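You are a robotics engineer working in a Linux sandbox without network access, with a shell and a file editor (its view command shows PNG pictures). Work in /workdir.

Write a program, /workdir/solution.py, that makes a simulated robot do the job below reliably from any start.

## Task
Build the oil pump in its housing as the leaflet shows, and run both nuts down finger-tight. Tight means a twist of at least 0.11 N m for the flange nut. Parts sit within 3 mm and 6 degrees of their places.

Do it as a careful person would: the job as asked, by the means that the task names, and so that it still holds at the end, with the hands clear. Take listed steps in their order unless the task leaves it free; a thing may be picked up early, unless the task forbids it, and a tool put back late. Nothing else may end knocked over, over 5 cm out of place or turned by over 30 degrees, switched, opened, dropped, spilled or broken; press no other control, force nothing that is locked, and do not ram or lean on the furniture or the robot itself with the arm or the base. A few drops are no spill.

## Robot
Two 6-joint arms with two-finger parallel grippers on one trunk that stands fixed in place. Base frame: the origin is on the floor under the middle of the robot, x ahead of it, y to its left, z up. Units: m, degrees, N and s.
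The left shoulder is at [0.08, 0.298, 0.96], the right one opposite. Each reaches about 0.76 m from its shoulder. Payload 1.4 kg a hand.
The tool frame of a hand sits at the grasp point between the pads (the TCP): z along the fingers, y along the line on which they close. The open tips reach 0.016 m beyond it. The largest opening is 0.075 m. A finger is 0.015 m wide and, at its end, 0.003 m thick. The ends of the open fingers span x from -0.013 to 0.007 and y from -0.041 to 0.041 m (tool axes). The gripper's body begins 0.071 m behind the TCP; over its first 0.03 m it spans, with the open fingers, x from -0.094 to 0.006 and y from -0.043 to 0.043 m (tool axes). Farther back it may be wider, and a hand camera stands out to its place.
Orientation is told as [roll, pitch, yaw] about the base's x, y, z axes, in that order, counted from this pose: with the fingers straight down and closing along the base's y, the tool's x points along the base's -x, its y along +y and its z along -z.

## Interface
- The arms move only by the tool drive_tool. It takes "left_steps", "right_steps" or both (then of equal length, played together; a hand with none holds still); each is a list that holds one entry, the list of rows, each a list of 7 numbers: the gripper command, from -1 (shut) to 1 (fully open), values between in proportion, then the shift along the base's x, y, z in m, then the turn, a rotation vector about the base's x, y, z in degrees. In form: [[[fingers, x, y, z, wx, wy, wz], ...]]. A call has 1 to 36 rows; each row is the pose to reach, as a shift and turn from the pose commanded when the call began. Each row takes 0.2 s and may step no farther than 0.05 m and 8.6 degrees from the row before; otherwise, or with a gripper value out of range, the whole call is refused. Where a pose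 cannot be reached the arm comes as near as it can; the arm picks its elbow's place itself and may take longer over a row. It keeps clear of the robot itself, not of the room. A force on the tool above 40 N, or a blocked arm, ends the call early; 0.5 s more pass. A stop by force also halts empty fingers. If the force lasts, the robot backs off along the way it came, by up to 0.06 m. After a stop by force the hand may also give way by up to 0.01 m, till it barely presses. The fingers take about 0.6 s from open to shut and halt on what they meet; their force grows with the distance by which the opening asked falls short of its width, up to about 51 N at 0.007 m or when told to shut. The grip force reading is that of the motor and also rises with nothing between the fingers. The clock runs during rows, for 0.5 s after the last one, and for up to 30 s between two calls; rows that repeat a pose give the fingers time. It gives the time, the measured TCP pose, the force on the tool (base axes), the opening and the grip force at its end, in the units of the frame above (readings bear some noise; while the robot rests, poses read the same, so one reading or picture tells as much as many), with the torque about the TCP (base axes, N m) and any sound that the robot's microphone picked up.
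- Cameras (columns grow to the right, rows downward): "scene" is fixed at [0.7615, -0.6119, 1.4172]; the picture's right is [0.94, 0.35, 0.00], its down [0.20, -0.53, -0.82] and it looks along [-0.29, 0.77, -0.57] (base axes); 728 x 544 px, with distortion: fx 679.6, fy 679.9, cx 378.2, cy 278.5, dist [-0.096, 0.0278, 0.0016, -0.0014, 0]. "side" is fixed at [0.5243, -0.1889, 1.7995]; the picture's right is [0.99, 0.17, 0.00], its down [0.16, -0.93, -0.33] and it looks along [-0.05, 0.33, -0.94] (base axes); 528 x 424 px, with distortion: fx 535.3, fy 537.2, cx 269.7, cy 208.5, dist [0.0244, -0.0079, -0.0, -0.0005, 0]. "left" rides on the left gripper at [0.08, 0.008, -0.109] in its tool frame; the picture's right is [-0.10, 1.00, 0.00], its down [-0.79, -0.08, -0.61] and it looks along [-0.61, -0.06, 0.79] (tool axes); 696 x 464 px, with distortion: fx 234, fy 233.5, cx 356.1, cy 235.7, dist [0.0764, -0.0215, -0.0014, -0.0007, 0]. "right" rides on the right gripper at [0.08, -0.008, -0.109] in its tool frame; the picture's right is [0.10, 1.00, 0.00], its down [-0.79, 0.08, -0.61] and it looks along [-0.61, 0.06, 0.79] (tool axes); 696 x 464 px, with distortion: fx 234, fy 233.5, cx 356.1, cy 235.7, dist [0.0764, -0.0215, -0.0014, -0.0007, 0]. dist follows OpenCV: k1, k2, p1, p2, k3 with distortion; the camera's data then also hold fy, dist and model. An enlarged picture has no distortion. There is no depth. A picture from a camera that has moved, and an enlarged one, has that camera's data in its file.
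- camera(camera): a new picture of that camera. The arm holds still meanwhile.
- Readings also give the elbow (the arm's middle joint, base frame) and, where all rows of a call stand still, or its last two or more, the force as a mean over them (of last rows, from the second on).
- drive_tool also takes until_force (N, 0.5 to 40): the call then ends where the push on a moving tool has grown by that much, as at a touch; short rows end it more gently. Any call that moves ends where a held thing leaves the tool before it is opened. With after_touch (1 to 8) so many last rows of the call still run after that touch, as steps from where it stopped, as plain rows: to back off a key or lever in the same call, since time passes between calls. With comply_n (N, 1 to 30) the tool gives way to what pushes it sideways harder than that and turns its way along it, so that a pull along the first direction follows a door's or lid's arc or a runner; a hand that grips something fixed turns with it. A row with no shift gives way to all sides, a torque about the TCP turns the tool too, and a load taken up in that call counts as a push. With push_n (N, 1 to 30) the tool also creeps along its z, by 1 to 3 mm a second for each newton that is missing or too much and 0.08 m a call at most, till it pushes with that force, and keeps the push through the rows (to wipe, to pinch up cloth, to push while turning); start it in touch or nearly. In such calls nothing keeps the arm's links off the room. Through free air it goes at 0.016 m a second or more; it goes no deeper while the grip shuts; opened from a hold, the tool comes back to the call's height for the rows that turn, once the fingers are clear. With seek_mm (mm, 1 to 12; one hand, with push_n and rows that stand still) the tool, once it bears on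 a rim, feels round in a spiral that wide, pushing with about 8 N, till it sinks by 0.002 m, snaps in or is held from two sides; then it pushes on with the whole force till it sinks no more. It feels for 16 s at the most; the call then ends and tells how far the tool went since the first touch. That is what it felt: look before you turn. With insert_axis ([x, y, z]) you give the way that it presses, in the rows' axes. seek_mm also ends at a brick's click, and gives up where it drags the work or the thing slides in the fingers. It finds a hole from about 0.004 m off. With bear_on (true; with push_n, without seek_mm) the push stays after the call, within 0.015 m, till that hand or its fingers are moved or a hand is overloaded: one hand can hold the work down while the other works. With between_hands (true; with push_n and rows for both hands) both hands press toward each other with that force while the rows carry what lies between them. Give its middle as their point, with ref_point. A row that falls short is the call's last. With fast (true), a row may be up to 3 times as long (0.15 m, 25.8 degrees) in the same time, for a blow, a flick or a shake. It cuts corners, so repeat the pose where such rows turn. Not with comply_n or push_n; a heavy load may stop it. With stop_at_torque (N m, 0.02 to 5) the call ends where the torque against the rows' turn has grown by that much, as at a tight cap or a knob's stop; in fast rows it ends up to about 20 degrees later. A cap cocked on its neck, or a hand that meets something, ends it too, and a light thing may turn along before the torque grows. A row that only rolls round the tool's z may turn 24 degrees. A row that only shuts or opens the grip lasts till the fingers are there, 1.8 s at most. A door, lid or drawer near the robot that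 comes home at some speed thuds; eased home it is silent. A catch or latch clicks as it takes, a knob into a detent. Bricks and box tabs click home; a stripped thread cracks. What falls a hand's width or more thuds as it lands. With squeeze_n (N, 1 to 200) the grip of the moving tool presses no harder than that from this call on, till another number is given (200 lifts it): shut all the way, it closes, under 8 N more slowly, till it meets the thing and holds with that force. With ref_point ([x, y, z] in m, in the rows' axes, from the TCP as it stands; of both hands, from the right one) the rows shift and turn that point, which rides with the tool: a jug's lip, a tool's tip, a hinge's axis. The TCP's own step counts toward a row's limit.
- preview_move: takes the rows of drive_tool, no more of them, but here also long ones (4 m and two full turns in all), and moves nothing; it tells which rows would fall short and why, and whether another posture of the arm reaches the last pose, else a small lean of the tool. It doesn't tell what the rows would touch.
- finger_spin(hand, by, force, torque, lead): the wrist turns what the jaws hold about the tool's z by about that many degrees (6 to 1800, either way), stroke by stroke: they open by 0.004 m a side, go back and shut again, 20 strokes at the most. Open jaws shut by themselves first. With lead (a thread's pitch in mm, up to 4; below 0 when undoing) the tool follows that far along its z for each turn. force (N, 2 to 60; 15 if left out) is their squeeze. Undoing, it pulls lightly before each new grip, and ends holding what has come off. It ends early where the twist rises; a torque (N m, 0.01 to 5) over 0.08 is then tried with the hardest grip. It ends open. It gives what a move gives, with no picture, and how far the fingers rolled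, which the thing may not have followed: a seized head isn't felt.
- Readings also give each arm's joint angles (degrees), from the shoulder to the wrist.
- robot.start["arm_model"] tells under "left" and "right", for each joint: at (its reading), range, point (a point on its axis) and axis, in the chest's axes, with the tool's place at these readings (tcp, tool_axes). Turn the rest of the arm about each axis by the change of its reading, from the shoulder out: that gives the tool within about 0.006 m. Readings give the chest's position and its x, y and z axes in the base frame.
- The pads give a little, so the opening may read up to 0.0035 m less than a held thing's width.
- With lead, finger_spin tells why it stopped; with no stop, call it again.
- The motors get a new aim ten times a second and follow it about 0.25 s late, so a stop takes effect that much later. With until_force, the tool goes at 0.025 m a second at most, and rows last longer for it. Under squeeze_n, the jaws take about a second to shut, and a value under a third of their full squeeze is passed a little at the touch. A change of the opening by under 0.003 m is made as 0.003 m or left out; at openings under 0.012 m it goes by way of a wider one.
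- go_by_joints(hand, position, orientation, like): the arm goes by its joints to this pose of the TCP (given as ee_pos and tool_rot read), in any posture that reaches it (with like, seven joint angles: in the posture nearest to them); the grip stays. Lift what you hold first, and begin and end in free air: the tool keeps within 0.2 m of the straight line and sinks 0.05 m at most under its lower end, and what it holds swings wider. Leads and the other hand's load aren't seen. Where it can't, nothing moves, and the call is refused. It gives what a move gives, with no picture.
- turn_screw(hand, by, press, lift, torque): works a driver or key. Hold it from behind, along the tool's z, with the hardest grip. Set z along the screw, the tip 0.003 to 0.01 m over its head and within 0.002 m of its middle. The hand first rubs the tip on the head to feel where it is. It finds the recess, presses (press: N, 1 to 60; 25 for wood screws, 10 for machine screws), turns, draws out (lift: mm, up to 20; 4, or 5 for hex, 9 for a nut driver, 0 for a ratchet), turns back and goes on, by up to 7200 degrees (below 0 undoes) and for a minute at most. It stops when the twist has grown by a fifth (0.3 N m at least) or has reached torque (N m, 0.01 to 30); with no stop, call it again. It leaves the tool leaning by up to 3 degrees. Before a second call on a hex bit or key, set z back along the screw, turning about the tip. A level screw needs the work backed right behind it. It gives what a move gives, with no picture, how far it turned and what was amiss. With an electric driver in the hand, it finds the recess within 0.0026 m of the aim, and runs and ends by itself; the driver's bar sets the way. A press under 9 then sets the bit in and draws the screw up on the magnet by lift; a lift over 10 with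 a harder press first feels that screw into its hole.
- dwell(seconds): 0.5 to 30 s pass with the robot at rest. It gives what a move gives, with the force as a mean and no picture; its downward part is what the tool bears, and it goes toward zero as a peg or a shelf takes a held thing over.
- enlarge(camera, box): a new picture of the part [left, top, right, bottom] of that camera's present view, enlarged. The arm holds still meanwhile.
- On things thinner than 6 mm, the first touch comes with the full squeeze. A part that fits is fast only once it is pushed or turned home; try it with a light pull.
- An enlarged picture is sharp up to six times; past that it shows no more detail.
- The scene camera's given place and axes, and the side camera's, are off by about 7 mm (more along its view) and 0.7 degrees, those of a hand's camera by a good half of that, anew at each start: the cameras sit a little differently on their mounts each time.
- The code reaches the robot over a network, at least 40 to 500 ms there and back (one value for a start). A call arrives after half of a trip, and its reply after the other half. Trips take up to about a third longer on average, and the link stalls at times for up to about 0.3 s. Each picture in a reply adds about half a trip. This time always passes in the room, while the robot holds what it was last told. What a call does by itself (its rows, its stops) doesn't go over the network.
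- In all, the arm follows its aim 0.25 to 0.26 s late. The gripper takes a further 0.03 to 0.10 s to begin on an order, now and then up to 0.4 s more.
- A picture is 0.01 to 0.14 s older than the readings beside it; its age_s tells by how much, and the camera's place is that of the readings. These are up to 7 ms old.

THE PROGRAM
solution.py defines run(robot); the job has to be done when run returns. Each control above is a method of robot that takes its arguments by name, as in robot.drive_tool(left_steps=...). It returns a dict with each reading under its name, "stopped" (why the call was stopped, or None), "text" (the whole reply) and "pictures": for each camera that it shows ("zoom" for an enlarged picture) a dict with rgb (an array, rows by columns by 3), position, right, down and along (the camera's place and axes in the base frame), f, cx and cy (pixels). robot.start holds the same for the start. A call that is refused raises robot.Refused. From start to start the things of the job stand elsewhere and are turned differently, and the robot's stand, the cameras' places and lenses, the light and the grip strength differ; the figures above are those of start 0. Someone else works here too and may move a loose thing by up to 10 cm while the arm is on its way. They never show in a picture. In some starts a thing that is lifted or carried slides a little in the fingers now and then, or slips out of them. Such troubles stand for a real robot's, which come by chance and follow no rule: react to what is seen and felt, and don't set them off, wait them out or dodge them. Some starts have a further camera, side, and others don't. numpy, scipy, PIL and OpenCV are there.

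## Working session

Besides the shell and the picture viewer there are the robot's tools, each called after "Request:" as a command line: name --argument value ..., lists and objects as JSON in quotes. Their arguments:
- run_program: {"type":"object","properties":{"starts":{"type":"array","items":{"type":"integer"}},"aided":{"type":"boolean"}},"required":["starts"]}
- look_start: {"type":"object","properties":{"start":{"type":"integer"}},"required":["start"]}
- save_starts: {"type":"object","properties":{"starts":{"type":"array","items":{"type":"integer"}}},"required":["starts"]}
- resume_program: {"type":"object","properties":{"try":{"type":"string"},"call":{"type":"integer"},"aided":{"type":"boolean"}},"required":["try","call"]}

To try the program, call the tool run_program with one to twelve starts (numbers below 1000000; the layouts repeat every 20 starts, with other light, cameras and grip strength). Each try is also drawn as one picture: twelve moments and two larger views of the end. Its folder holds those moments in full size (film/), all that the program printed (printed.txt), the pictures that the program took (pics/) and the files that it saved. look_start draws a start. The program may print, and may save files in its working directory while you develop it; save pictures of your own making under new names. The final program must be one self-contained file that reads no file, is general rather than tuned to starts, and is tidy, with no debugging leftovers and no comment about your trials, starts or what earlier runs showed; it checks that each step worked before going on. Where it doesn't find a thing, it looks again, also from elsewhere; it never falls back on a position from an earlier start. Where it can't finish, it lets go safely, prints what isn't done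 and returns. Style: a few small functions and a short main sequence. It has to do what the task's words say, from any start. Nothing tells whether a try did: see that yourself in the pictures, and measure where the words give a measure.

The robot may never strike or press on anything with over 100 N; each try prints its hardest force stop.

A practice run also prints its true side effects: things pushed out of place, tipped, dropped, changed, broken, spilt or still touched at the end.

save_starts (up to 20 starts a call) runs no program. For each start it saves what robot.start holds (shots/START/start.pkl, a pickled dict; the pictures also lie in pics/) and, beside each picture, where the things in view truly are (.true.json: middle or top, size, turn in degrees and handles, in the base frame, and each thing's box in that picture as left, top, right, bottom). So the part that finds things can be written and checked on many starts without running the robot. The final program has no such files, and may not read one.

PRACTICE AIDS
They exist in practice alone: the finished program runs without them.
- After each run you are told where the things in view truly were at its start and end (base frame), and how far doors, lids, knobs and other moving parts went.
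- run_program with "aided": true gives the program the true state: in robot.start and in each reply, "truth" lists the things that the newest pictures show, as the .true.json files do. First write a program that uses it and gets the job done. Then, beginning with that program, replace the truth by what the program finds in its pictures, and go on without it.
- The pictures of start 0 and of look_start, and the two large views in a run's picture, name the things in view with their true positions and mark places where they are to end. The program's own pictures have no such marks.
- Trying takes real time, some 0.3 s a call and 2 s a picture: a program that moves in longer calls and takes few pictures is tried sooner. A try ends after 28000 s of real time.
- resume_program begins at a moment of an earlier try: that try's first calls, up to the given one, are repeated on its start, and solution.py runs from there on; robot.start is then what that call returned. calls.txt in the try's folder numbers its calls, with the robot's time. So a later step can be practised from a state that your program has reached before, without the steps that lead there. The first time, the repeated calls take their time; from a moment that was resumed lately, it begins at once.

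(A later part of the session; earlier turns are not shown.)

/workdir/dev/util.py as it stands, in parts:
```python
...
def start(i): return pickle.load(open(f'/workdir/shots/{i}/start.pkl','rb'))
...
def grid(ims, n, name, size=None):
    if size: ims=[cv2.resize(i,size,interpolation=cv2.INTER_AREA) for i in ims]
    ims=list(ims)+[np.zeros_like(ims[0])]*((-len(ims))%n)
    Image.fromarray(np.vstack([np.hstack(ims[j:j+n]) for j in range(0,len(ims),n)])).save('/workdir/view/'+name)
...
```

```bash
cd /workdir; cat src/i_handle.py src/j_nuts.py; echo ------; cat solution.py; echo -----; cat dev/build.py dev/harness.py dev/exp.py dev/t4.py dev/sheet.py dev/util.py
```

```text
# ---------------------------------------------------------------- taking and placing

def around(part, pose, margin):
    return moved(pose, box(*np.c_[part.body.low * MM - margin, part.body.high * MM + margin]))


def look_closely(bench, arm, part, reach):
    """Updates a resting part's pose from the hand's camera; False if it is not there."""
    view = bench.hand_view(arm, around(part, part.pose, reach))
    blockers = bench.hands(arm) + bench.things(part)
    start = shift(*view.slide(placed(part.pose, part.things), blockers, reach)[1]) @ part.pose
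    fit = fit_edges([view], part.things, start, spread(1.5, 1, 0.4, 5), blockers, prior=part.pose)
    note('look', part.name, fit.quality, gap(part.pose, fit.pose))  # DEV
    snap('look ' + part.name, [view], placed(fit.pose, part.things), blockers)  # DEV
    if fit.quality > 0.4:
        part.pose = fit.pose
    return fit.quality > 0.4


def pick(bench, arm, part, grip):
    above = (part.body.high[Z] - part.tips + 10) * MM
    arm.opening = part.width * MM + JAW_GAP
    travel(bench, arm, raised(part.pose @ grip, above))
    if not look_closely(bench, arm, part, 12 * MM):
        raise Trouble(f'the {part.name} is not where it was')
    arm.settle(raised(part.pose @ grip, above), across=1.5, up=4, tilt=1.5)
    arm.glide(raised(part.pose @ grip, 1 * MM))
    look_closely(bench, arm, part, 5 * MM)
    arm.settle(part.pose @ grip, across=0.8, up=0.8)
    note('at grip', gap(arm.tool, part.pose @ grip))  # DEV
    hold = inv(arm.tool) @ part.pose
    arm.set_jaws(0)
    note('shut', arm.width, gap(arm.tool, part.pose @ grip), arm.reply[arm.side + '_grip_force'])  # DEV
    bench.loads[arm] = part, hold
    arm.glide(raised(arm.tool, 15 * MM))


def watch_from_aside(bench, arm, target):
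    face(bench, arm, target, -25, 52, 0.38)


def measure_held(bench, arm):
    """Finds how the part sits in the hand, with both hands' cameras."""
    part, hold = bench.loads[arm]
    part.pose = arm.tool @ hold
    region = np.vstack([around(part, part.pose, 5 * MM), moved(bench.jig, layers(CASING, PLATE, DECK) * MM)])
    views = []
    for viewer in arm, bench.other(arm):
        view = bench.hand_view(viewer, region)
        if bench.take_bearing(viewer, view):
            views.append(view)
    blockers, guess = bench.hands(arm)[:6] + bench.hands(arm)[-7:-1] + bench.things(part), arm.tool @ hold
    blockers = placed(arm.tool, hand_blocks(part.width * MM)[:-1]) + bench.things(part)
    fit = fit_edges(views, part.things, guess, spread(1, 1, 1, 1.5), blockers)
    note('held', part.name, np.round(fit.shares, 2), gap(guess, fit.pose), np.sqrt(np.diag(fit.cov)))  # DEV
    snap('held ' + part.name, views, placed(fit.pose, part.things), blockers)  # DEV
    part.pose = fit.pose
    bench.loads[arm] = part, inv(arm.tool) @ fit.pose
    return bench.loads[arm][1]


# ---------------------------------------------------------------- running a nut down

PITCH = 1.25


def plan_strokes(bench, nut):
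    """The arm, the tilt and the range of spins in which a nut on its stud is best turned."""
    obstacles, options = bench.obstacles(nut), []
    for arm in bench.arms:
        costs = grip_costs(bench, arm, nut, seat_pose(bench, nut, nut.seat[Z] + 5), obstacles, True)
        for span in 60, 120, 180:
            mean = np.mean([np.roll(costs, -i, axis=0) for i in range(-1, span // 6 + 1)], axis=0) + 600 / span
            spin, tilt = np.unravel_index(mean.argmin(), mean.shape)
            options.append((mean.min(), arm, grips_on(nut)[spin, tilt], span * DEG))
            note('strokes', arm.side, span, mean.min(), SPINS[spin], TILTS[tilt])  # DEV
    return min(options, key=lambda o: o[0])


------
import sys; sys.path.insert(0,'/workdir/dev')
from exp import *
def screw(b,nut,gentle):
    _,a,grip,span=plan_strokes(b,nut); z=58.7
    at=lambda z,ang:seat_pose(b,nut,z)@turn(Z,ang)@grip
    a.opening=0.028; ang=span
    travel(b,a,at(z+20,ang)); 
    nut.pose=seat_pose(b,nut,z)@turn(Z,heading((inv(b.jig)@nut.pose)[:,X])); b.take_bearing(a,b.hand_view(a)); look_closely(b,a,nut,0.008); true(b,nut)
    z=(inv(b.jig)@nut.pose)[Z,3]/MM; note('z0',z)
    ang=span-(heading(at(z,span)[:,Y])-heading(nut.pose[:,X]))%(60*DEG)
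    a.glide(at(z+12,ang)); a.glide(at(z,ang))
    for k in range(40):
        a.settle(at(z,ang),across=1.3,up=1.2,tilt=1.5); a.set_jaws(0)
        if a.width<0.008: note('MISSED'); break
        step=(3 if gentle and z<52.3 else 7.5)*DEG
        zs=z-ang/2/np.pi*PITCH; P=at(zs-1,np.linspace(ang,0,int(ang/step)+2)[1:]); path=a.model.angles_for(P)
        path=path+a.angles-a.model.angles_for(at(z,ang))
        stop=a.send([*(path+a.leads(np.clip(np.diff([a.angles,*path],axis=0)/(.02*DEG),-1,1)))],stop_at_torque=0.15)
        left=wrapped(heading(a.tool[:,Y])-heading(at(z,0)[:,Y])); z-=(ang-left)/2/np.pi*PITCH
        note('stroke',k,z,left/DEG,gap(a.tool,P[-1]),ft(a),(a.aim-a.motors)[3:]/DEG)
        if stop:
            peek(b,nut,'stop'); true(b,nut)
            T=a.tool; c=seat_pose(b,nut); q=a.angles; q0=a.model.angles_for(T)
            for d in [*range(1,13),14,16,18,21,24,28,32,36,42,48,54,60]:
                qq=q+a.model.angles_for(c@turn(Z,-d*DEG)@inv(c)@T)-q0
                s=a.send([qq+a.leads(np.sign(qq-q))]*2); moved_=wrapped(heading(a.tool[:,Y])-heading(T[:,Y]))/DEG
                note('tighten',d,moved_,ft(a),(a.aim-a.motors)[3:]/DEG)
                if s or (d==6 and moved_<-5): break
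            else: break
            if s: break
        a.set_jaws(0.028); left=wrapped(heading(a.tool[:,Y])-heading(at(z,0)[:,Y])); ang=span+5*DEG-(span+5*DEG-left)%(60*DEG)
        P=at(z,np.linspace(left,ang,int((ang-left)/7.5/DEG)+2)[1:]); a.follow(a.model.angles_for(P)); note('back',gap(a.tool,P[-1]))
        if k%5==0: b.take_bearing(a,b.hand_view(a)); true(b,nut)
    a.set_jaws(0.028); a.glide(raised(a.tool,0.04)); peek(b,nut,'done'); travel(b,a,home_pose(a)); nut.pose=seat_pose(b,nut)
def run(robot):
    b=setup(robot); robot=b.robot
    for part in b.parts[5:6] if b.layout!=7 else b.parts[:6]:
        cost,a,grip,yaw=plan_direct(b,part); o=b.other(a)
        if part.body is NUT: part.release=56
        pick(b,a,part,grip); hold=b.loads[a][1]
        at=lambda z:seat_pose(b,part,z)@turn(Z,yaw)
        g=part.gates[0]
        travel(b,a,at(g+14)@inv(hold)); watch_from_aside(b,o,at(DECK)[:3,3])
        hold=measure_held(b,a); true(b,part)
        for g in part.gates:
            a.glide(at(g+4)@inv(hold))
            for i in range(4):
                ok=a.settle(at(g+2.5),hold,across=.4,up=1.2,tilt=.6); hold=measure_held(b,a); e=gap(part.pose,at(g)); note('hover',ok,e)
                if norm(e[:2])<0.6*MM: break
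            z=g+2
            while z>max(part.release,g-8):
                z=max(z-4,part.release); a.glide(at(z)@inv(hold),2*MM,False); note('down',z,gap(a.tool@hold,at(z)),ft(a))
        a.glide(at(part.release)@inv(hold),2*MM,False); note('down',gap(a.tool@hold,at(part.release)),ft(a))
        hold=measure_held(b,a); note('final',gap(part.pose,at(part.release))); true(b,part)
        if part.body is NUT and gap(part.pose,at(62))[Z]<0:
            for d in(-10,10,-20,0):
                a.glide(at(56)@turn(Z,d*DEG)@inv(hold),6*MM,False); note('wiggle',gap(a.tool@hold,at(56)),ft(a))
        a.set_jaws(part.width*MM+8*MM); peek(b,part,'released')
        a.glide(raised(a.tool,0.04)); peek(b,part,'up')
        del b.loads[a]; part.pose=at(None); part.done=True
        for x in(o,a): travel(b,x,home_pose(x))
        if part.body is NUT: screw(b,part,True)
-----
import glob,sys
src=''.join(open(f).read() for f in sorted(glob.glob('/workdir/src/[a-z]_*.py'))).rstrip()+'\n'
open('/workdir/dev/core.py','w').write(src.replace('\nMM, DEG =','from harness import note, snap\nMM, DEG =',1))
if 'final' in sys.argv: open('/workdir/solution.py','w').write(''.join(l for l in src.splitlines(True) if not l.rstrip().endswith('# DEV')))
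import pickle,time,numpy as np,sys,traceback
np.set_printoptions(precision=2,suppress=True,linewidth=200)
class Log:
    def __init__(s,robot):
        s.r=robot; s.start=robot.start; s.Refused=robot.Refused; s.f=open('log.txt','w',buffering=1); s.rec=open('calls.pkl','wb'); s.n=0; s.truth=robot.start.get('truth',[]); s.t=0
        pickle.dump(('start',{},s.strip(robot.start)),s.rec); CUR[0]=s
    def strip(s,r): return {**r,'pictures':{c:{k:v for k,v in p.items() if k!='rgb'} for c,p in r.get('pictures',{}).items()}}
    def say(s,*a): print(f'[{s.n} {s.t:.0f}]',*a,file=s.f)
    def __getattr__(s,name):
        def call(**k):
            s.n+=1
            try: r=getattr(s.r,name)(**k)
            except s.Refused as e:
                s.say('REFUSED',name,e); pickle.dump((name,k,str(e)),s.rec); raise
            s.t=r.get('time',s.t); pickle.dump((name,k,s.strip(r)),s.rec); s.rec.flush()
            if r.get('truth'): s.truth=r['truth']
            odd=[l for l in r['text'].split('\n') if not l.startswith(('time:','left_','right_','chest ','left joints','right joints'))]
            if (r.get('stopped') or odd) and name not in('camera','enlarge'): s.say('TEXT',name,r.get('stopped'),odd)
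            return r
        return call
def mmdeg(g): return g/np.r_[[1e-3]*3,[np.pi/180]*3]
CUR=[None]
def fmt(x):
    if isinstance(x,np.ndarray) and x.shape==(6,): return mmdeg(x)
    if isinstance(x,float): return round(float(x),4)
    return x
def note(*a):
    (CUR[0].say if CUR[0] else print)(*map(fmt,a))
def snap(tag,views,things,blockers=()):
    import os,cv2; from util import show
    if not CUR[0]: return
    os.makedirs('snap',exist_ok=True)
    ims=[cv2.resize(show(v,things,getattr(v,'blockers',[])+list(blockers)),(696,464)) for v in views]
    ims=[i[::-1,::-1] if v.size[0]==696 else i for i,v in zip(ims,views)]
    cv2.imwrite(f'snap/{CUR[0].n:04d}_{tag.replace(" ","_")}.jpg',np.hstack(ims)[...,::-1])
from core import *
from harness import *
from t4 import from_truth,NAMES
def setup(robot):
    robot=Log(robot); b=Bench(robot)
    b.layout=layout_of(robot.truth); b.jig=jigtrue(b.layout)
    b.fixtures=[(JIG,b.jig),(HOLDER,b.jig@shift(-.155,.04))]; from_truth(b,robot.truth)
    for a in b.arms: travel(b,a,home_pose(a))
    for c in('scene','side'): robot.camera(camera=c); from_truth(b,robot.truth)
    for a in b.arms: calibrate(b,a)
    return b
def true(b,part):
    for t in b.robot.truth:
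        if t['name']==NAMES[part.name]: note('TRUE',part.name,(inv(b.jig)@[*t['centre'],1])[:3]*1e3,t['yaw']-heading(b.jig[:,0])/DEG,t.get('tilt'),{k:v for k,v in t.items() if k not in('name','centre','yaw','tilt','size','box')})
def peek(b,part,tag):
    pts=moved(b.jig,layers(CASING,PLATE,DECK+30)*MM); vs=[b.hand_view(a,pts) for a in b.arms]
    snap(tag,vs,[(HOLDER,shift(0,0,9))]); true(b,part)
def ft(a): return a.reply[a.side+'_wrist_force'],a.reply[a.side+'_torque'],a.width

from util import truth,jigtrue
def layout_of(tr): return int(np.argmax([sum(norm(np.subtract(t['centre'],u['centre']))<0.005 for t in tr for u in truth(i)) for i in range(20)]))
from util import *; from core import *
import time
NAMES={'outer rotor':'outer rotor','inner rotor':'inner rotor','plunger':'relief plunger','spring':'relief spring','cover':'pump cover','nut':'flange nut'}
def from_truth(b,tr):
    tr=list(tr)
    for p in b.parts:
        c=[t for t in tr if t['name']==NAMES[p.name]]
        if c: t=c[0]; tr=[x for x in tr if x['centre']!=t['centre']]; p.pose=shift(*t['centre'][:2],t['foot_top_z'][0])@turn(Z,t['yaw']*DEG)
def fake(i):
    class R: pass
    R.start=start(i); b=Bench(R); b.jig=jigtrue(i); b.fixtures=[(JIG,b.jig),(HOLDER,b.jig@shift(-.155,.04))]; from_truth(b,truth(i)); return b
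if __name__=='__main__':
  import core; core.note=lambda *a:print(f'{a[1][:5]} {a[2]:.1f} {a[3][0]} {a[5]}',end=' | ')
  for i in range(20):
    b=fake(i); t=time.time(); print(i,end=' ')
    for p in b.parts:
        plan_direct(b,p); p.pose=seat_pose(b,p); p.done=True
    print(round(time.time()-t,1))
import sys,glob,cv2,numpy as np
fs=[f for a in sys.argv[2:] for f in sorted(glob.glob(f'/workdir/runs/{sys.argv[1]}/snap/{a}*'))] if len(sys.argv)>2 else sorted(glob.glob('/workdir/runs/'+sys.argv[1]))
ims=[]
for f in fs:
    im=cv2.imread(f)
    for k in range(im.shape[1]//696):
        i=im[:,k*696:(k+1)*696].copy(); cv2.putText(i,f.split('/')[-3]+' '+f.split('/')[-1],(5,18),0,0.6,(0,255,255),2); ims.append(i)
ims=ims[:20]; n=2 if len(ims)<5 else 3 if len(ims)<10 else 4
ims+=[ims[0]*0]*(-len(ims)%n); G=np.vstack([np.hstack(ims[j:j+n]) for j in range(0,len(ims),n)]); k=min(1,1800/G.shape[1])
cv2.imwrite('/workdir/view/a.png',cv2.resize(G,None,fx=k,fy=k,interpolation=cv2.INTER_AREA))
import numpy as np, cv2, pickle, json, glob
from PIL import Image
def proj(p, X):
    R=np.array([p['right'],p['down'],p['along']],float); u,_,v=np.linalg.svd(R); R=u@v
    c=(np.asarray(X,float)-p['position'])@R.T
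    x=c[...,0]/c[...,2]; y=c[...,1]/c[...,2]
    if p.get('dist') is not None:
        k1,k2,p1,p2,k3=p['dist']; r=x*x+y*y; g=1+k1*r+k2*r*r+k3*r**3
        x,y=x*g+2*p1*x*y+p2*(r+2*x*x), y*g+p1*(r+2*y*y)+2*p2*x*y
    return np.stack([x*p['f']+p['cx'], y*p.get('fy',p['f'])+p['cy']],-1)
def start(i): return pickle.load(open(f'/workdir/shots/{i}/start.pkl','rb'))
def truth(i):
    T={}
    for f in glob.glob(f'/workdir/shots/{i}/pics/*.true.json'):
        for t in json.load(open(f))['things']: T[(t['name'],tuple(t['centre']))]=t
    return list(T.values())
def grid(ims, n, name, size=None):
    if size: ims=[cv2.resize(i,size,interpolation=cv2.INTER_AREA) for i in ims]
    ims=list(ims)+[np.zeros_like(ims[0])]*((-len(ims))%n)
    Image.fromarray(np.vstack([np.hstack(ims[j:j+n]) for j in range(0,len(ims),n)])).save('/workdir/view/'+name)
def loadpic(f):
    p=json.load(open(f.replace('.png','.json'))); p['rgb']=np.array(Image.open(f).convert('RGB')); return p
def ortho(p,c,yaw,z,half,res,step=0.01,T=None):
    hx,hy=half if np.ndim(half) else (half,half)
    xs=np.arange(-hx,hx,res); ys=np.arange(hy,-hy,-res); x,y=np.meshgrid(xs,ys); a=np.radians(yaw)
    X=np.stack([c[0]+x*np.cos(a)-y*np.sin(a),c[1]+x*np.sin(a)+y*np.cos(a),0*x+z],-1)
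    if T is not None: X=X@T[:3,:3].T+T[:3,3]
    uv=proj(p,X).astype(np.float32); im=cv2.remap(p['rgb'],uv[...,0],uv[...,1],cv2.INTER_CUBIC)
    if step:
      for gx in np.arange(-20,21)*step:
        for gy in np.arange(-20,21)*step:
            cv2.circle(im,(int(round((gx+hx)/res)),int(round((hy-gy)/res))),2 if gx==gy==0 else 1,(255,0,0),-1)
    return im
def scatter(series,xr,yr,title='',size=(320,260),line=False):
    W,H=size; im=np.full((H,W,3),255,np.uint8)
    f=lambda x,y:(int((x-xr[0])/(xr[1]-xr[0])*(W-1)),int((yr[1]-y)/(yr[1]-yr[0])*(H-1)))
    for r,ax in((xr,0),(yr,1)):
        st=10**np.floor(np.log10((r[1]-r[0])/2)); st=st/2 if (r[1]-r[0])/st<4 else st
        for t in np.arange(np.ceil(r[0]/st),r[1]/st)*st:
            a,b=(f(t,yr[0]),f(t,yr[1])) if ax==0 else (f(xr[0],t),f(xr[1],t))
            cv2.line(im,a,b,(215,215,215)); cv2.putText(im,f'{t:g}',(a[0]+1,a[1]-2),0,0.33,(0,0,0))
    for (x,y),c in zip(series,[(220,0,0),(0,150,0),(0,0,255),(200,120,0),(160,0,160),(0,160,160),(0,0,0)]*9):
        P=[f(np.clip(a,*xr),np.clip(b,*yr)) for a,b in zip(x,y)]
        for p in P: cv2.circle(im,p,1,c,-1)
        if line and P: cv2.polylines(im,[np.array(P)],False,c)
    cv2.putText(im,title,(30,12),0,0.45,(0,0,0)); cv2.rectangle(im,(0,0),(W-1,H-1),(0,0,0)); return im
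def show(v,things,blockers=(),im=None,col=(255,0,0),k=1):
    im=cv2.resize(v.rgb,None,fx=k,fy=k,interpolation=cv2.INTER_CUBIC) if im is None else im; k=im.shape[0]/v.rgb.shape[0]
    for p in v.outline(things,blockers)[1]: cv2.circle(im,tuple(np.round(((p+.5)*k-.5)*16).astype(int)),14,col,-1,shift=4)
    return im
JY={3:-.13,4:-.13,9:-.13,10:-.13,6:-.08,16:-.08,12:.07,19:.07,7:.02,11:.02}
def jigtrue(i):
    from core import shift,turn
    i%=20
    return shift(0.53,0.2,0.74)@turn(2,-np.pi/4) if i==0 else shift(0.52,JY.get(i,-.03),0.74)@turn(2,-np.pi/2)
```

View /workdir/start0/pics/000_scene.png

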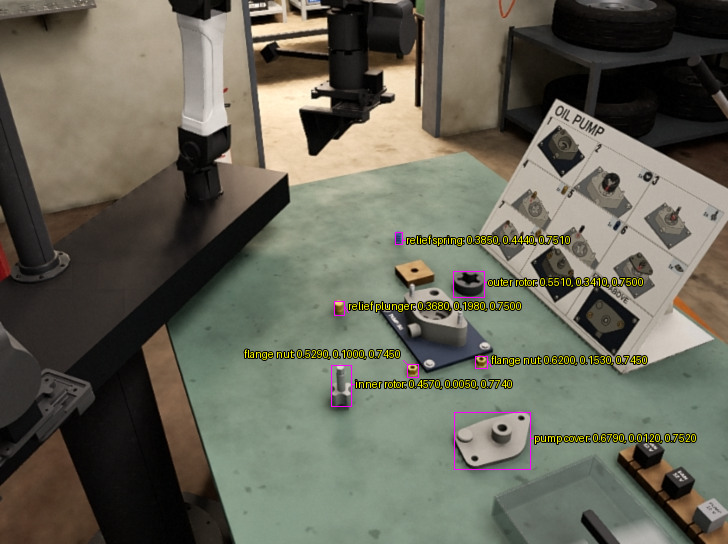

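```bash
cd /workdir; ls runs; for r in 012_start27 012_start9 012_start16; do echo == $r; grep -E "tighten|stroke 1[6-9]|stroke 2|TRUE nut|wiggle|TEXT|z0" runs/$r/log.txt | cut -c1-220 | tail -42; done
```

```text
002_start0
004_start0
005_start11
005_start27
005_start7
006_start9
007_start17
007_start7
008_start11
008_start17
008_start27
008_start7
009_start11
009_start17
010_start16
010_start17
010_start5
010_start7
010_start9
011_start16
011_start7
011_start9
012_start16
012_start27
012_start7
012_start9
== 012_start27
[297 560] TRUE nut [213.  58.   5.] 196.0 0 {'foot_top_z': [0.74, 0.751]}
[304 586] stroke 2 58.457 2.0068 [ 0.92 -1.08 -1.03  0.27 -0.5  -2.01] ([-9.4, -8.7, -0.4], [-0.06, 0.13, 0.11], 0.0119) [ 1.81 -1.47 -2.92]
[319 633] TRUE nut [47. 17. 62.] 92.0 0 {'foot_top_z': [0.796, 0.807]}
[319 633] TRUE nut [213.  58.   5.] 196.0 0 {'foot_top_z': [0.74, 0.751]}
[344 709] TRUE nut [47. 17. 60.] 212.0 0 {'foot_top_z': [0.794, 0.805]}
[344 709] TRUE nut [213.  58.   5.] 196.0 0 {'foot_top_z': [0.74, 0.751]}
[374 792] TRUE nut [47. 17. 58.] -28.0 0 {'foot_top_z': [0.792, 0.803]}
[374 792] TRUE nut [213.  58.   5.] 196.0 0 {'foot_top_z': [0.74, 0.751]}
[385 815] stroke 16 52.6362 2.3935 [ 0.57 -0.72 -0.47  0.42 -0.75 -2.39] ([-7.9, -7.1, 2.3], [-0.01, 0.19, 0.05], 0.0119) [ 2.11 -1.05 -3.29]
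[390 831] stroke 17 52.2222 2.3877 [ 1.4  -1.19 -0.74  0.5  -1.25 -2.38] ([-8.3, -7.9, 2.1], [0.03, 0.15, 0.06], 0.0119) [ 1.14 -1.58 -3.1 ]
[398 854] TEXT drive_tool stopped in row 7 (right hand): the torque grew by the amount asked; the commanded pose is now the measured one ['stopped in row 7 (right hand): the torque grew by the amount asked; the commanded
[398 854] stroke 18 51.9475 42.9482 [ -0.14   4.23  -0.86   0.48  -0.51 -42.95] ([0.4, 1.6, 0.6], [-0.14, 0.1, -0.07], 0.0119) [0. 0. 0.]
[400 854] TRUE nut [47. 17. 56.] 15.0 0 {'foot_top_z': [0.791, 0.802]}
[400 854] TRUE nut [213.  58.   5.] 196.0 0 {'foot_top_z': [0.74, 0.751]}
[400 854] TRUE nut [47. 17. 56.] 15.0 0 {'foot_top_z': [0.791, 0.802]}
[400 854] TRUE nut [213.  58.   5.] 196.0 0 {'foot_top_z': [0.74, 0.751]}
[402 856] tighten 1 -0.0058 ([-9.6, -7.8, 2.0], [0.22, -0.11, 0.34], 0.0119) [ 0.69 -1.31 -1.42]
[403 857] tighten 2 -0.2432 ([-9.3, -8.5, 1.6], [0.2, -0.06, 0.46], 0.0119) [ 0.94 -1.63 -2.18]
[404 859] tighten 3 -0.8983 ([-9.2, -7.2, 2.8], [0.18, -0.04, 0.48], 0.0119) [ 0.82 -1.76 -2.54]
[405 860] tighten 4 -1.9826 ([-8.4, -8.3, 2.4], [0.17, -0.02, 0.52], 0.0119) [ 0.67 -1.48 -2.51]
[406 861] tighten 5 -2.7052 ([-7.9, -7.8, 2.5], [0.05, 0.07, 0.57], 0.0123) [ 0.48 -1.68 -2.79]
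[407 862] tighten 6 -3.3463 ([-8.9, -7.3, 3.0], [0.18, 0.01, 0.59], 0.0123) [ 0.82 -1.79 -3.16]
[408 863] tighten 7 -4.3804 ([-8.4, -8.4, 2.8], [0.14, 0.05, 0.61], 0.0123) [ 0.96 -1.68 -3.14]
[409 864] tighten 8 -5.2642 ([-8.3, -8.1, 1.6], [0.05, 0.07, 0.57], 0.0123) [ 0.64 -1.9  -3.22]
[410 865] tighten 9 -6.3932 ([-8.5, -9.1, 2.2], [0.11, 0.01, 0.59], 0.0123) [ 0.73 -1.77 -3.11]
[411 866] tighten 10 -7.5172 ([-8.9, -8.2, 2.1], [0.18, -0.03, 0.62], 0.0123) [ 0.61 -1.67 -3.01]
[412 868] tighten 11 -8.1951 ([-9.8, -8.9, 2.5], [0.19, -0.07, 0.66], 0.0123) [ 0.47 -1.94 -3.31]
[413 869] tighten 12 -9.2885 ([-9.2, -7.5, 1.9], [0.2, -0.08, 0.66], 0.0123) [ 0.09 -1.91 -3.21]
[414 870] tighten 14 -11.1766 ([-7.2, -8.1, 2.6], [-0.02, 0.15, 0.59], 0.0123) [ 0.51 -1.52 -3.44]
[415 872] tighten 16 -12.8792 ([-9.0, -9.8, 2.5], [0.2, -0.04, 0.71], 0.0123) [ 1.13 -2.05 -3.69]
[416 873] tighten 18 -14.8492 ([-9.0, -8.5, 1.9], [0.15, 0.05, 0.65], 0.0126) [ 1.29 -1.9  -3.76]
[417 874] tighten 21 -17.7982 ([-8.4, -9.4, 2.0], [0.07, 0.02, 0.67], 0.0126) [ 1.3  -1.56 -3.91]
[418 875] tighten 24 -20.9899 ([-8.7, -8.1, 2.6], [0.1, 0.04, 0.65], 0.0129) [ 0.76 -1.65 -3.72]
[419 876] tighten 28 -25.3367 ([-8.4, -8.4, 1.0], [0.11, 0.08, 0.58], 0.0133) [ 1.06 -1.49 -3.38]
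[420 877] tighten 32 -29.5054 ([-9.3, -8.3, 1.9], [0.06, 0.08, 0.52], 0.0136) [ 1.42 -1.5  -3.25]
[421 878] tighten 36 -34.1277 ([-9.5, -9.5, 1.2], [0.11, 0.06, 0.46], 0.0136) [ 1.04 -1.33 -2.61]
[422 879] tighten 42 -40.3552 ([-9.9, -10.2, 1.0], [0.21, 0.05, 0.4], 0.0136) [ 1.43 -1.31 -2.43]
[423 881] tighten 48 -47.3713 ([-11.0, -10.8, 1.4], [0.14, -0.01, 0.25], 0.0136) [ 1.68 -0.84 -1.24]
[424 882] tighten 54 -53.3685 ([-11.3, -12.2, 1.2], [0.14, 0.0, 0.13], 0.0133) [ 1.12 -1.15 -1.36]
[425 883] tighten 60 -59.2418 ([-9.0, -7.0, 0.8], [-0.04, 0.11, 0.04], 0.0129) [ 4.52 -0.66 -1.46]
[429 888] TRUE nut [47. 17. 56.] 3.0 0 {'foot_top_z': [0.791, 0.802]}
[429 888] TRUE nut [213.  58.   5.] 196.0 0 {'foot_top_z': [0.74, 0.751]}
== 012_start9
[57 123] TRUE nut [-132.  -25.    5.] 26.0 0 {'foot_top_z': [0.74, 0.751]}
[62 142] TRUE nut [47. 17. 64.] -43.0 0 {'foot_top_z': [0.798, 0.809]}
[62 142] TRUE nut [-132.  -25.    5.] 26.0 0 {'foot_top_z': [0.74, 0.751]}
[62 142] z0 58.8894
[70 170] TRUE nut [47. 17. 63.] 168.0 0 {'foot_top_z': [0.798, 0.809]}
[70 170] TRUE nut [-132.  -25.    5.] 26.0 0 {'foot_top_z': [0.74, 0.751]}
[87 217] stroke 2 57.1284 0.9535 [ 0.08  1.24 -0.24  0.1   0.24 -0.95] ([-11.0, -4.8, 0.4], [0.0, 0.26, 0.06], 0.0119) [ 1.14 -0.54 -1.78]
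[109 292] TRUE nut [47. 17. 60.] -12.0 0 {'foot_top_z': [0.795, 0.806]}
[109 292] TRUE nut [-132.  -25.    5.] 26.0 0 {'foot_top_z': [0.74, 0.751]}
[144 404] TRUE nut [47. 17. 57.] 168.0 0 {'foot_top_z': [0.792, 0.803]}
[144 404] TRUE nut [-132.  -25.    5.] 26.0 0 {'foot_top_z': [0.74, 0.751]}
[153 443] TEXT drive_tool stopped in row 13 (right hand): the torque grew by the amount asked; the commanded pose is now the measured one ['stopped in row 13 (right hand): the torque grew by the amount asked; the command
[155 443] TRUE nut [47. 17. 56.] -43.0 0 {'foot_top_z': [0.791, 0.802]}
[155 443] TRUE nut [-132.  -25.    5.] 26.0 0 {'foot_top_z': [0.74, 0.751]}
[155 443] TRUE nut [47. 17. 56.] -43.0 0 {'foot_top_z': [0.791, 0.802]}
[155 443] TRUE nut [-132.  -25.    5.] 26.0 0 {'foot_top_z': [0.74, 0.751]}
[157 446] tighten 1 0.0313 ([11.2, 1.8, -2.2], [-0.01, 0.19, 0.38], 0.0121) [-0.62 -0.62 -1.75]
[158 447] tighten 2 -0.0199 ([12.5, 0.3, -3.0], [0.04, 0.15, 0.48], 0.0121) [-0.58 -0.81 -2.73]
[159 448] tighten 3 -0.4921 ([9.1, 0.3, -2.3], [0.07, 0.1, 0.59], 0.0121) [-1.05 -0.91 -3.32]
[160 450] tighten 4 -1.24 ([12.2, 0.8, -2.5], [0.01, 0.07, 0.59], 0.0121) [-0.84 -1.03 -3.61]
[161 451] tighten 5 -2.0868 ([8.2, 0.0, -0.9], [0.05, 0.06, 0.68], 0.0122) [-1.32 -0.97 -3.79]
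[162 452] tighten 6 -2.7312 ([8.7, 0.0, -1.9], [0.06, 0.09, 0.68], 0.0122) [-1.04 -1.17 -4.16]
[163 453] tighten 7 -3.5063 ([8.3, 0.0, -1.8], [0.03, 0.07, 0.7], 0.0122) [-1.45 -1.22 -4.44]
[164 454] tighten 8 -4.8602 ([9.7, -0.7, -1.3], [0.05, 0.06, 0.69], 0.0126) [-0.68 -1.16 -4.02]
[165 456] tighten 9 -5.8585 ([6.2, -0.4, -1.3], [0.02, 0.11, 0.64], 0.0126) [-1.13 -1.23 -3.99]
[166 457] tighten 10 -7.0884 ([13.0, 1.1, -1.0], [0.02, 0.09, 0.66], 0.0126) [-0.57 -1.28 -3.76]
[167 458] tighten 11 -8.0337 ([6.8, -0.4, -1.5], [0.01, 0.07, 0.66], 0.0126) [-0.99 -1.34 -3.83]
[168 459] tighten 12 -9.1123 ([11.6, 0.6, -1.4], [0.04, 0.12, 0.67], 0.0128) [-1.34 -1.09 -3.7 ]
[169 460] tighten 14 -11.3025 ([11.1, 0.9, -1.8], [0.0, 0.09, 0.65], 0.0129) [-1.01 -1.25 -3.52]
[170 462] tighten 16 -13.0842 ([11.0, 0.8, -1.7], [-0.01, 0.1, 0.58], 0.0131) [-0.88 -1.32 -3.74]
[171 463] tighten 18 -15.3873 ([10.9, 0.0, -1.8], [0.03, 0.1, 0.57], 0.0133) [-0.62 -1.25 -3.43]
[172 464] tighten 21 -18.4591 ([10.3, 0.7, -2.5], [-0.02, 0.01, 0.54], 0.0134) [-1.07 -1.57 -3.38]
[173 465] tighten 24 -21.7486 ([10.7, 1.2, -2.2], [-0.01, 0.09, 0.49], 0.0136) [-1.25 -1.56 -2.99]
[174 466] tighten 28 -26.0903 ([11.8, 0.3, -1.6], [0.05, 0.19, 0.47], 0.0138) [-1.23 -1.47 -2.61]
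[175 467] tighten 32 -30.18 ([10.0, 1.0, -2.2], [-0.01, 0.03, 0.34], 0.0138) [-1.31 -1.54 -2.49]
[176 468] tighten 36 -34.6125 ([9.3, 0.5, -1.7], [0.05, 0.1, 0.27], 0.0138) [-0.79 -1.28 -2.03]
[177 470] tighten 42 -41.2973 ([9.9, 1.5, -2.1], [-0.02, 0.05, 0.17], 0.0133) [-0.92 -1.46 -1.34]
[178 471] tighten 48 -47.9379 ([9.9, 2.5, -2.6], [0.0, 0.1, 0.05], 0.0128) [-1.05 -1.36 -0.68]
[179 472] tighten 54 -54.2181 ([10.5, 1.9, -1.6], [0.02, 0.1, -0.04], 0.0122) [-1.09 -1.54 -0.38]
[180 473] tighten 60 -58.9313 ([9.8, 1.0, -1.8], [0.03, 0.13, 0.34], 0.0119) [-0.59 -1.64 -1.65]
[184 478] TRUE nut [47. 17. 56.] -43.0 0 {'foot_top_z': [0.791, 0.802]}
[184 478] TRUE nut [-132.  -25.    5.] 26.0 0 {'foot_top_z': [0.74, 0.751]}
== 012_start16
[77 163] TRUE nut [ 219. -143.    5.] 123.0 0 {'foot_top_z': [0.74, 0.751]}
[82 184] TRUE nut [47. 17. 64.] 144.0 0 {'foot_top_z': [0.798, 0.809]}
[82 184] TRUE nut [ 219. -143.    5.] 123.0 0 {'foot_top_z': [0.74, 0.751]}
[82 184] z0 59.0646
[89 212] TRUE nut [47. 17. 63.] -5.0 0 {'foot_top_z': [0.798, 0.809]}
[89 212] TRUE nut [ 219. -143.    5.] 123.0 0 {'foot_top_z': [0.74, 0.751]}
[96 245] stroke 2 57.2998 0.6838 [-0.75  2.57  0.4   0.22 -0.05 -0.68] ([-11.8, -7.2, 0.1], [0.01, 0.19, 0.12], 0.012) [ 1.15 -0.36 -1.63]
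[115 317] TRUE nut [47. 17. 60.] 174.0 0 {'foot_top_z': [0.795, 0.806]}
[115 317] TRUE nut [ 219. -143.    5.] 123.0 0 {'foot_top_z': [0.74, 0.751]}
[142 423] TRUE nut [47. 17. 57.] -6.0 0 {'foot_top_z': [0.792, 0.803]}
[142 423] TRUE nut [ 219. -143.    5.] 123.0 0 {'foot_top_z': [0.74, 0.751]}
[149 450] TEXT drive_tool stopped in row 12 (right hand): the torque grew by the amount asked; the commanded pose is now the measured one ['stopped in row 12 (right hand): the torque grew by the amount asked; the command
[151 450] TRUE nut [47. 17. 56.] 146.0 0 {'foot_top_z': [0.791, 0.802]}
[151 450] TRUE nut [ 219. -143.    5.] 123.0 0 {'foot_top_z': [0.74, 0.751]}
[151 450] TRUE nut [47. 17. 56.] 146.0 0 {'foot_top_z': [0.791, 0.802]}
[151 450] TRUE nut [ 219. -143.    5.] 123.0 0 {'foot_top_z': [0.74, 0.751]}
[153 453] tighten 1 -0.3901 ([12.4, 2.9, -0.6], [0.04, 0.14, 0.2], 0.012) [-0.64 -0.04 -1.29]
[154 455] tighten 2 -1.051 ([7.4, 2.2, -0.5], [0.07, 0.12, 0.25], 0.012) [-0.96 -0.19 -1.63]
[155 456] tighten 3 -1.9986 ([7.1, 1.3, -1.6], [0.08, 0.1, 0.21], 0.012) [-0.77 -0.24 -1.69]
[156 458] tighten 4 -2.3023 ([3.7, 0.2, -1.8], [0.13, 0.19, 0.4], 0.012) [-1.16 -0.3  -2.43]
[157 459] tighten 5 -2.6922 ([12.1, 3.7, -1.1], [-0.06, 0.1, 0.44], 0.0121) [-1.19 -0.37 -3.08]
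[158 460] tighten 6 -3.4533 ([11.3, 2.7, -1.5], [0.04, 0.18, 0.5], 0.0121) [-1.48 -0.53 -3.32]
[159 462] tighten 7 -4.5258 ([12.5, 3.0, -0.5], [-0.06, 0.13, 0.61], 0.0122) [-0.61 -0.5  -3.26]
[160 463] tighten 8 -5.4786 ([11.5, 3.0, -0.7], [0.03, 0.18, 0.57], 0.0123) [-0.89 -0.57 -3.31]
[161 464] tighten 9 -6.349 ([11.7, 3.0, 0.1], [0.02, 0.12, 0.6], 0.0123) [-1.15 -0.65 -3.45]
[162 466] tighten 10 -7.2177 ([11.2, 2.5, -0.4], [-0.06, 0.09, 0.6], 0.0125) [-1.48 -0.74 -3.58]
[163 467] tighten 11 -8.2893 ([13.3, 2.5, 0.6], [0.06, 0.16, 0.57], 0.0125) [-1.62 -0.75 -3.51]
[164 469] tighten 12 -9.5552 ([10.4, 1.7, -1.2], [-0.02, 0.12, 0.56], 0.0126) [-1.11 -0.74 -3.25]
[165 470] tighten 14 -11.5643 ([11.5, 2.7, -0.1], [-0.01, 0.07, 0.52], 0.0127) [-1.3  -0.95 -3.22]
[166 472] tighten 16 -13.6282 ([7.0, 0.9, -1.6], [0.01, 0.1, 0.56], 0.013) [-1.06 -0.97 -3.18]
[167 473] tighten 18 -15.6954 ([12.5, 3.0, -0.6], [0.06, 0.11, 0.48], 0.0133) [-1.39 -0.99 -3.14]
[168 474] tighten 21 -19.0233 ([10.6, 1.7, -1.0], [0.03, 0.06, 0.45], 0.0134) [-1.45 -0.9  -2.8 ]
[169 476] tighten 24 -22.2418 ([12.2, 3.3, -0.4], [0.0, 0.09, 0.4], 0.0135) [-0.56 -1.12 -2.55]
[170 477] tighten 28 -26.3217 ([12.9, 2.7, -1.3], [0.03, 0.14, 0.3], 0.0137) [-0.69 -1.26 -2.49]
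[171 478] tighten 32 -30.8073 ([11.4, 3.3, 0.2], [0.03, 0.03, 0.3], 0.0138) [-0.86 -1.22 -2.02]
[172 480] tighten 36 -35.1053 ([11.3, 3.2, -0.7], [0.02, 0.09, 0.25], 0.0137) [-0.55 -1.17 -1.7 ]
[173 481] tighten 42 -41.2707 ([10.4, 3.9, -0.7], [-0.04, 0.03, 0.13], 0.0135) [-0.78 -1.24 -1.55]
[174 482] tighten 48 -47.9544 ([11.3, 4.6, -0.3], [-0.01, 0.08, 0.02], 0.0133) [-0.27 -1.06 -0.87]
[175 484] tighten 54 -54.4148 ([6.3, 2.2, -0.6], [0.05, 0.05, -0.07], 0.0126) [-0.81 -1.15 -0.44]
[176 485] tighten 60 -59.9485 ([9.9, 3.1, -1.0], [-0.03, 0.08, 0.18], 0.012) [-1.04 -1.22 -0.88]
[180 490] TRUE nut [47. 17. 56.] 146.0 0 {'foot_top_z': [0.791, 0.802]}
[180 490] TRUE nut [ 219. -143.    5.] 123.0 0 {'foot_top_z': [0.74, 0.751]}
```

```bash
cd /workdir/dev; python - <<'E'
from util import *
ims=[start(i)['pictures']['scene']['rgb'] for i in range(0,20)]
grid(ims,4,'a.png',(480,360))
print([ (i,'side' in start(i)['pictures']) for i in range(40)])
for i in range(0,40,3):
    p=start(i)['pictures']['scene']; print(i,p['position'],np.round(p['along'],2),p['f'],p['rgb'].shape, start(i)['left_ee_pos'],start(i)['right_ee_pos'])
E
```

```text
[(0, True), (1, True), (2, True), (3, True), (4, True), (5, True), (6, True), (7, True), (8, True), (9, True), (10, True), (11, True), (12, True), (13, True), (14, True), (15, True), (16, True), (17, True), (18, True), (19, True), (20, True), (21, True), (22, True), (23, True), (24, True), (25, True), (26, True), (27, True), (28, True), (29, True), (30, True), (31, True), (32, True), (33, True), (34, True), (35, True), (36, True), (37, True), (38, True), (39, True)]
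0 [ 0.7615 -0.6119  1.4172] [-0.29  0.77 -0.57] 679.6 (544, 728, 3) [0.3269, 0.2655, 1.0167] [0.3003, -0.3926, 0.9789]
3 [ 1.0753 -0.4709  1.3544] [-0.71  0.39 -0.59] 601.9 (544, 728, 3) [0.3154, 0.1033, 0.9819] [0.2943, -0.1528, 0.9814]
6 [1.1741 0.1177 1.4279] [-0.81 -0.12 -0.57] 616.9 (544, 728, 3) [0.2974, 0.4019, 0.9781] [0.3028, -0.2525, 1.0059]
9 [ 0.0396 -0.6916  1.3722] [ 0.51  0.66 -0.56] 679.6 (544, 728, 3) [0.2575, 0.0973, 1.0133] [0.2798, -0.1817, 1.0183]
12 [0.2988 0.6886 1.3595] [ 0.18 -0.77 -0.61] 605.8 (544, 728, 3) [0.2958, 0.259, 0.9802] [0.2932, -0.4169, 0.9788]
15 [1.1185 0.3167 1.8423] [-0.54 -0.26 -0.8 ] 679.6 (544, 728, 3) [0.3034, 0.1362, 0.9818] [0.2504, -0.4804, 0.9786]
18 [ 0.9418 -0.3814  1.4495] [-0.55  0.43 -0.72] 568.7 (544, 728, 3) [0.2635, 0.4617, 1.0271] [0.3063, -0.1422, 0.9841]
21 [ 0.1927 -0.5328  1.6438] [ 0.22  0.49 -0.84] 522.9 (544, 728, 3) [0.2901, 0.1642, 0.981] [0.2805, -0.4395, 0.98]
24 [0.5067 0.7514 1.4976] [-0.05 -0.78 -0.62] 679.6 (544, 728, 3) [0.2674, 0.4549, 0.9789] [0.2571, -0.4678, 1.0112]
27 [ 0.216  -0.5287  1.6693] [ 0.22  0.57 -0.79] 679.6 (544, 728, 3) [0.2563, 0.4722, 0.9785] [0.2685, -0.4529, 0.978]
30 [ 0.6823 -0.5811  1.5324] [-0.32  0.54 -0.78] 543.1 (544, 728, 3) [0.3035, 0.3914, 0.9775] [0.2871, -0.2696, 0.9802]
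33 [ 0.2612 -0.6172  1.5788] [ 0.18  0.63 -0.75] 679.6 (544, 728, 3) [0.3133, 0.1157, 0.9826] [0.2649, -0.4603, 1.008]
36 [ 0.9978 -0.4874  1.8906] [-0.46  0.32 -0.83] 679.6 (544, 728, 3) [0.2846, 0.4315, 1.0112] [0.335, -0.207, 0.9815]
39 [ 0.9805 -0.0305  1.5326] [-0.6   0.11 -0.79] 577.7 (544, 728, 3) [0.3268, 0.2251, 0.9816] [0.3086, -0.1211, 0.9813]
```

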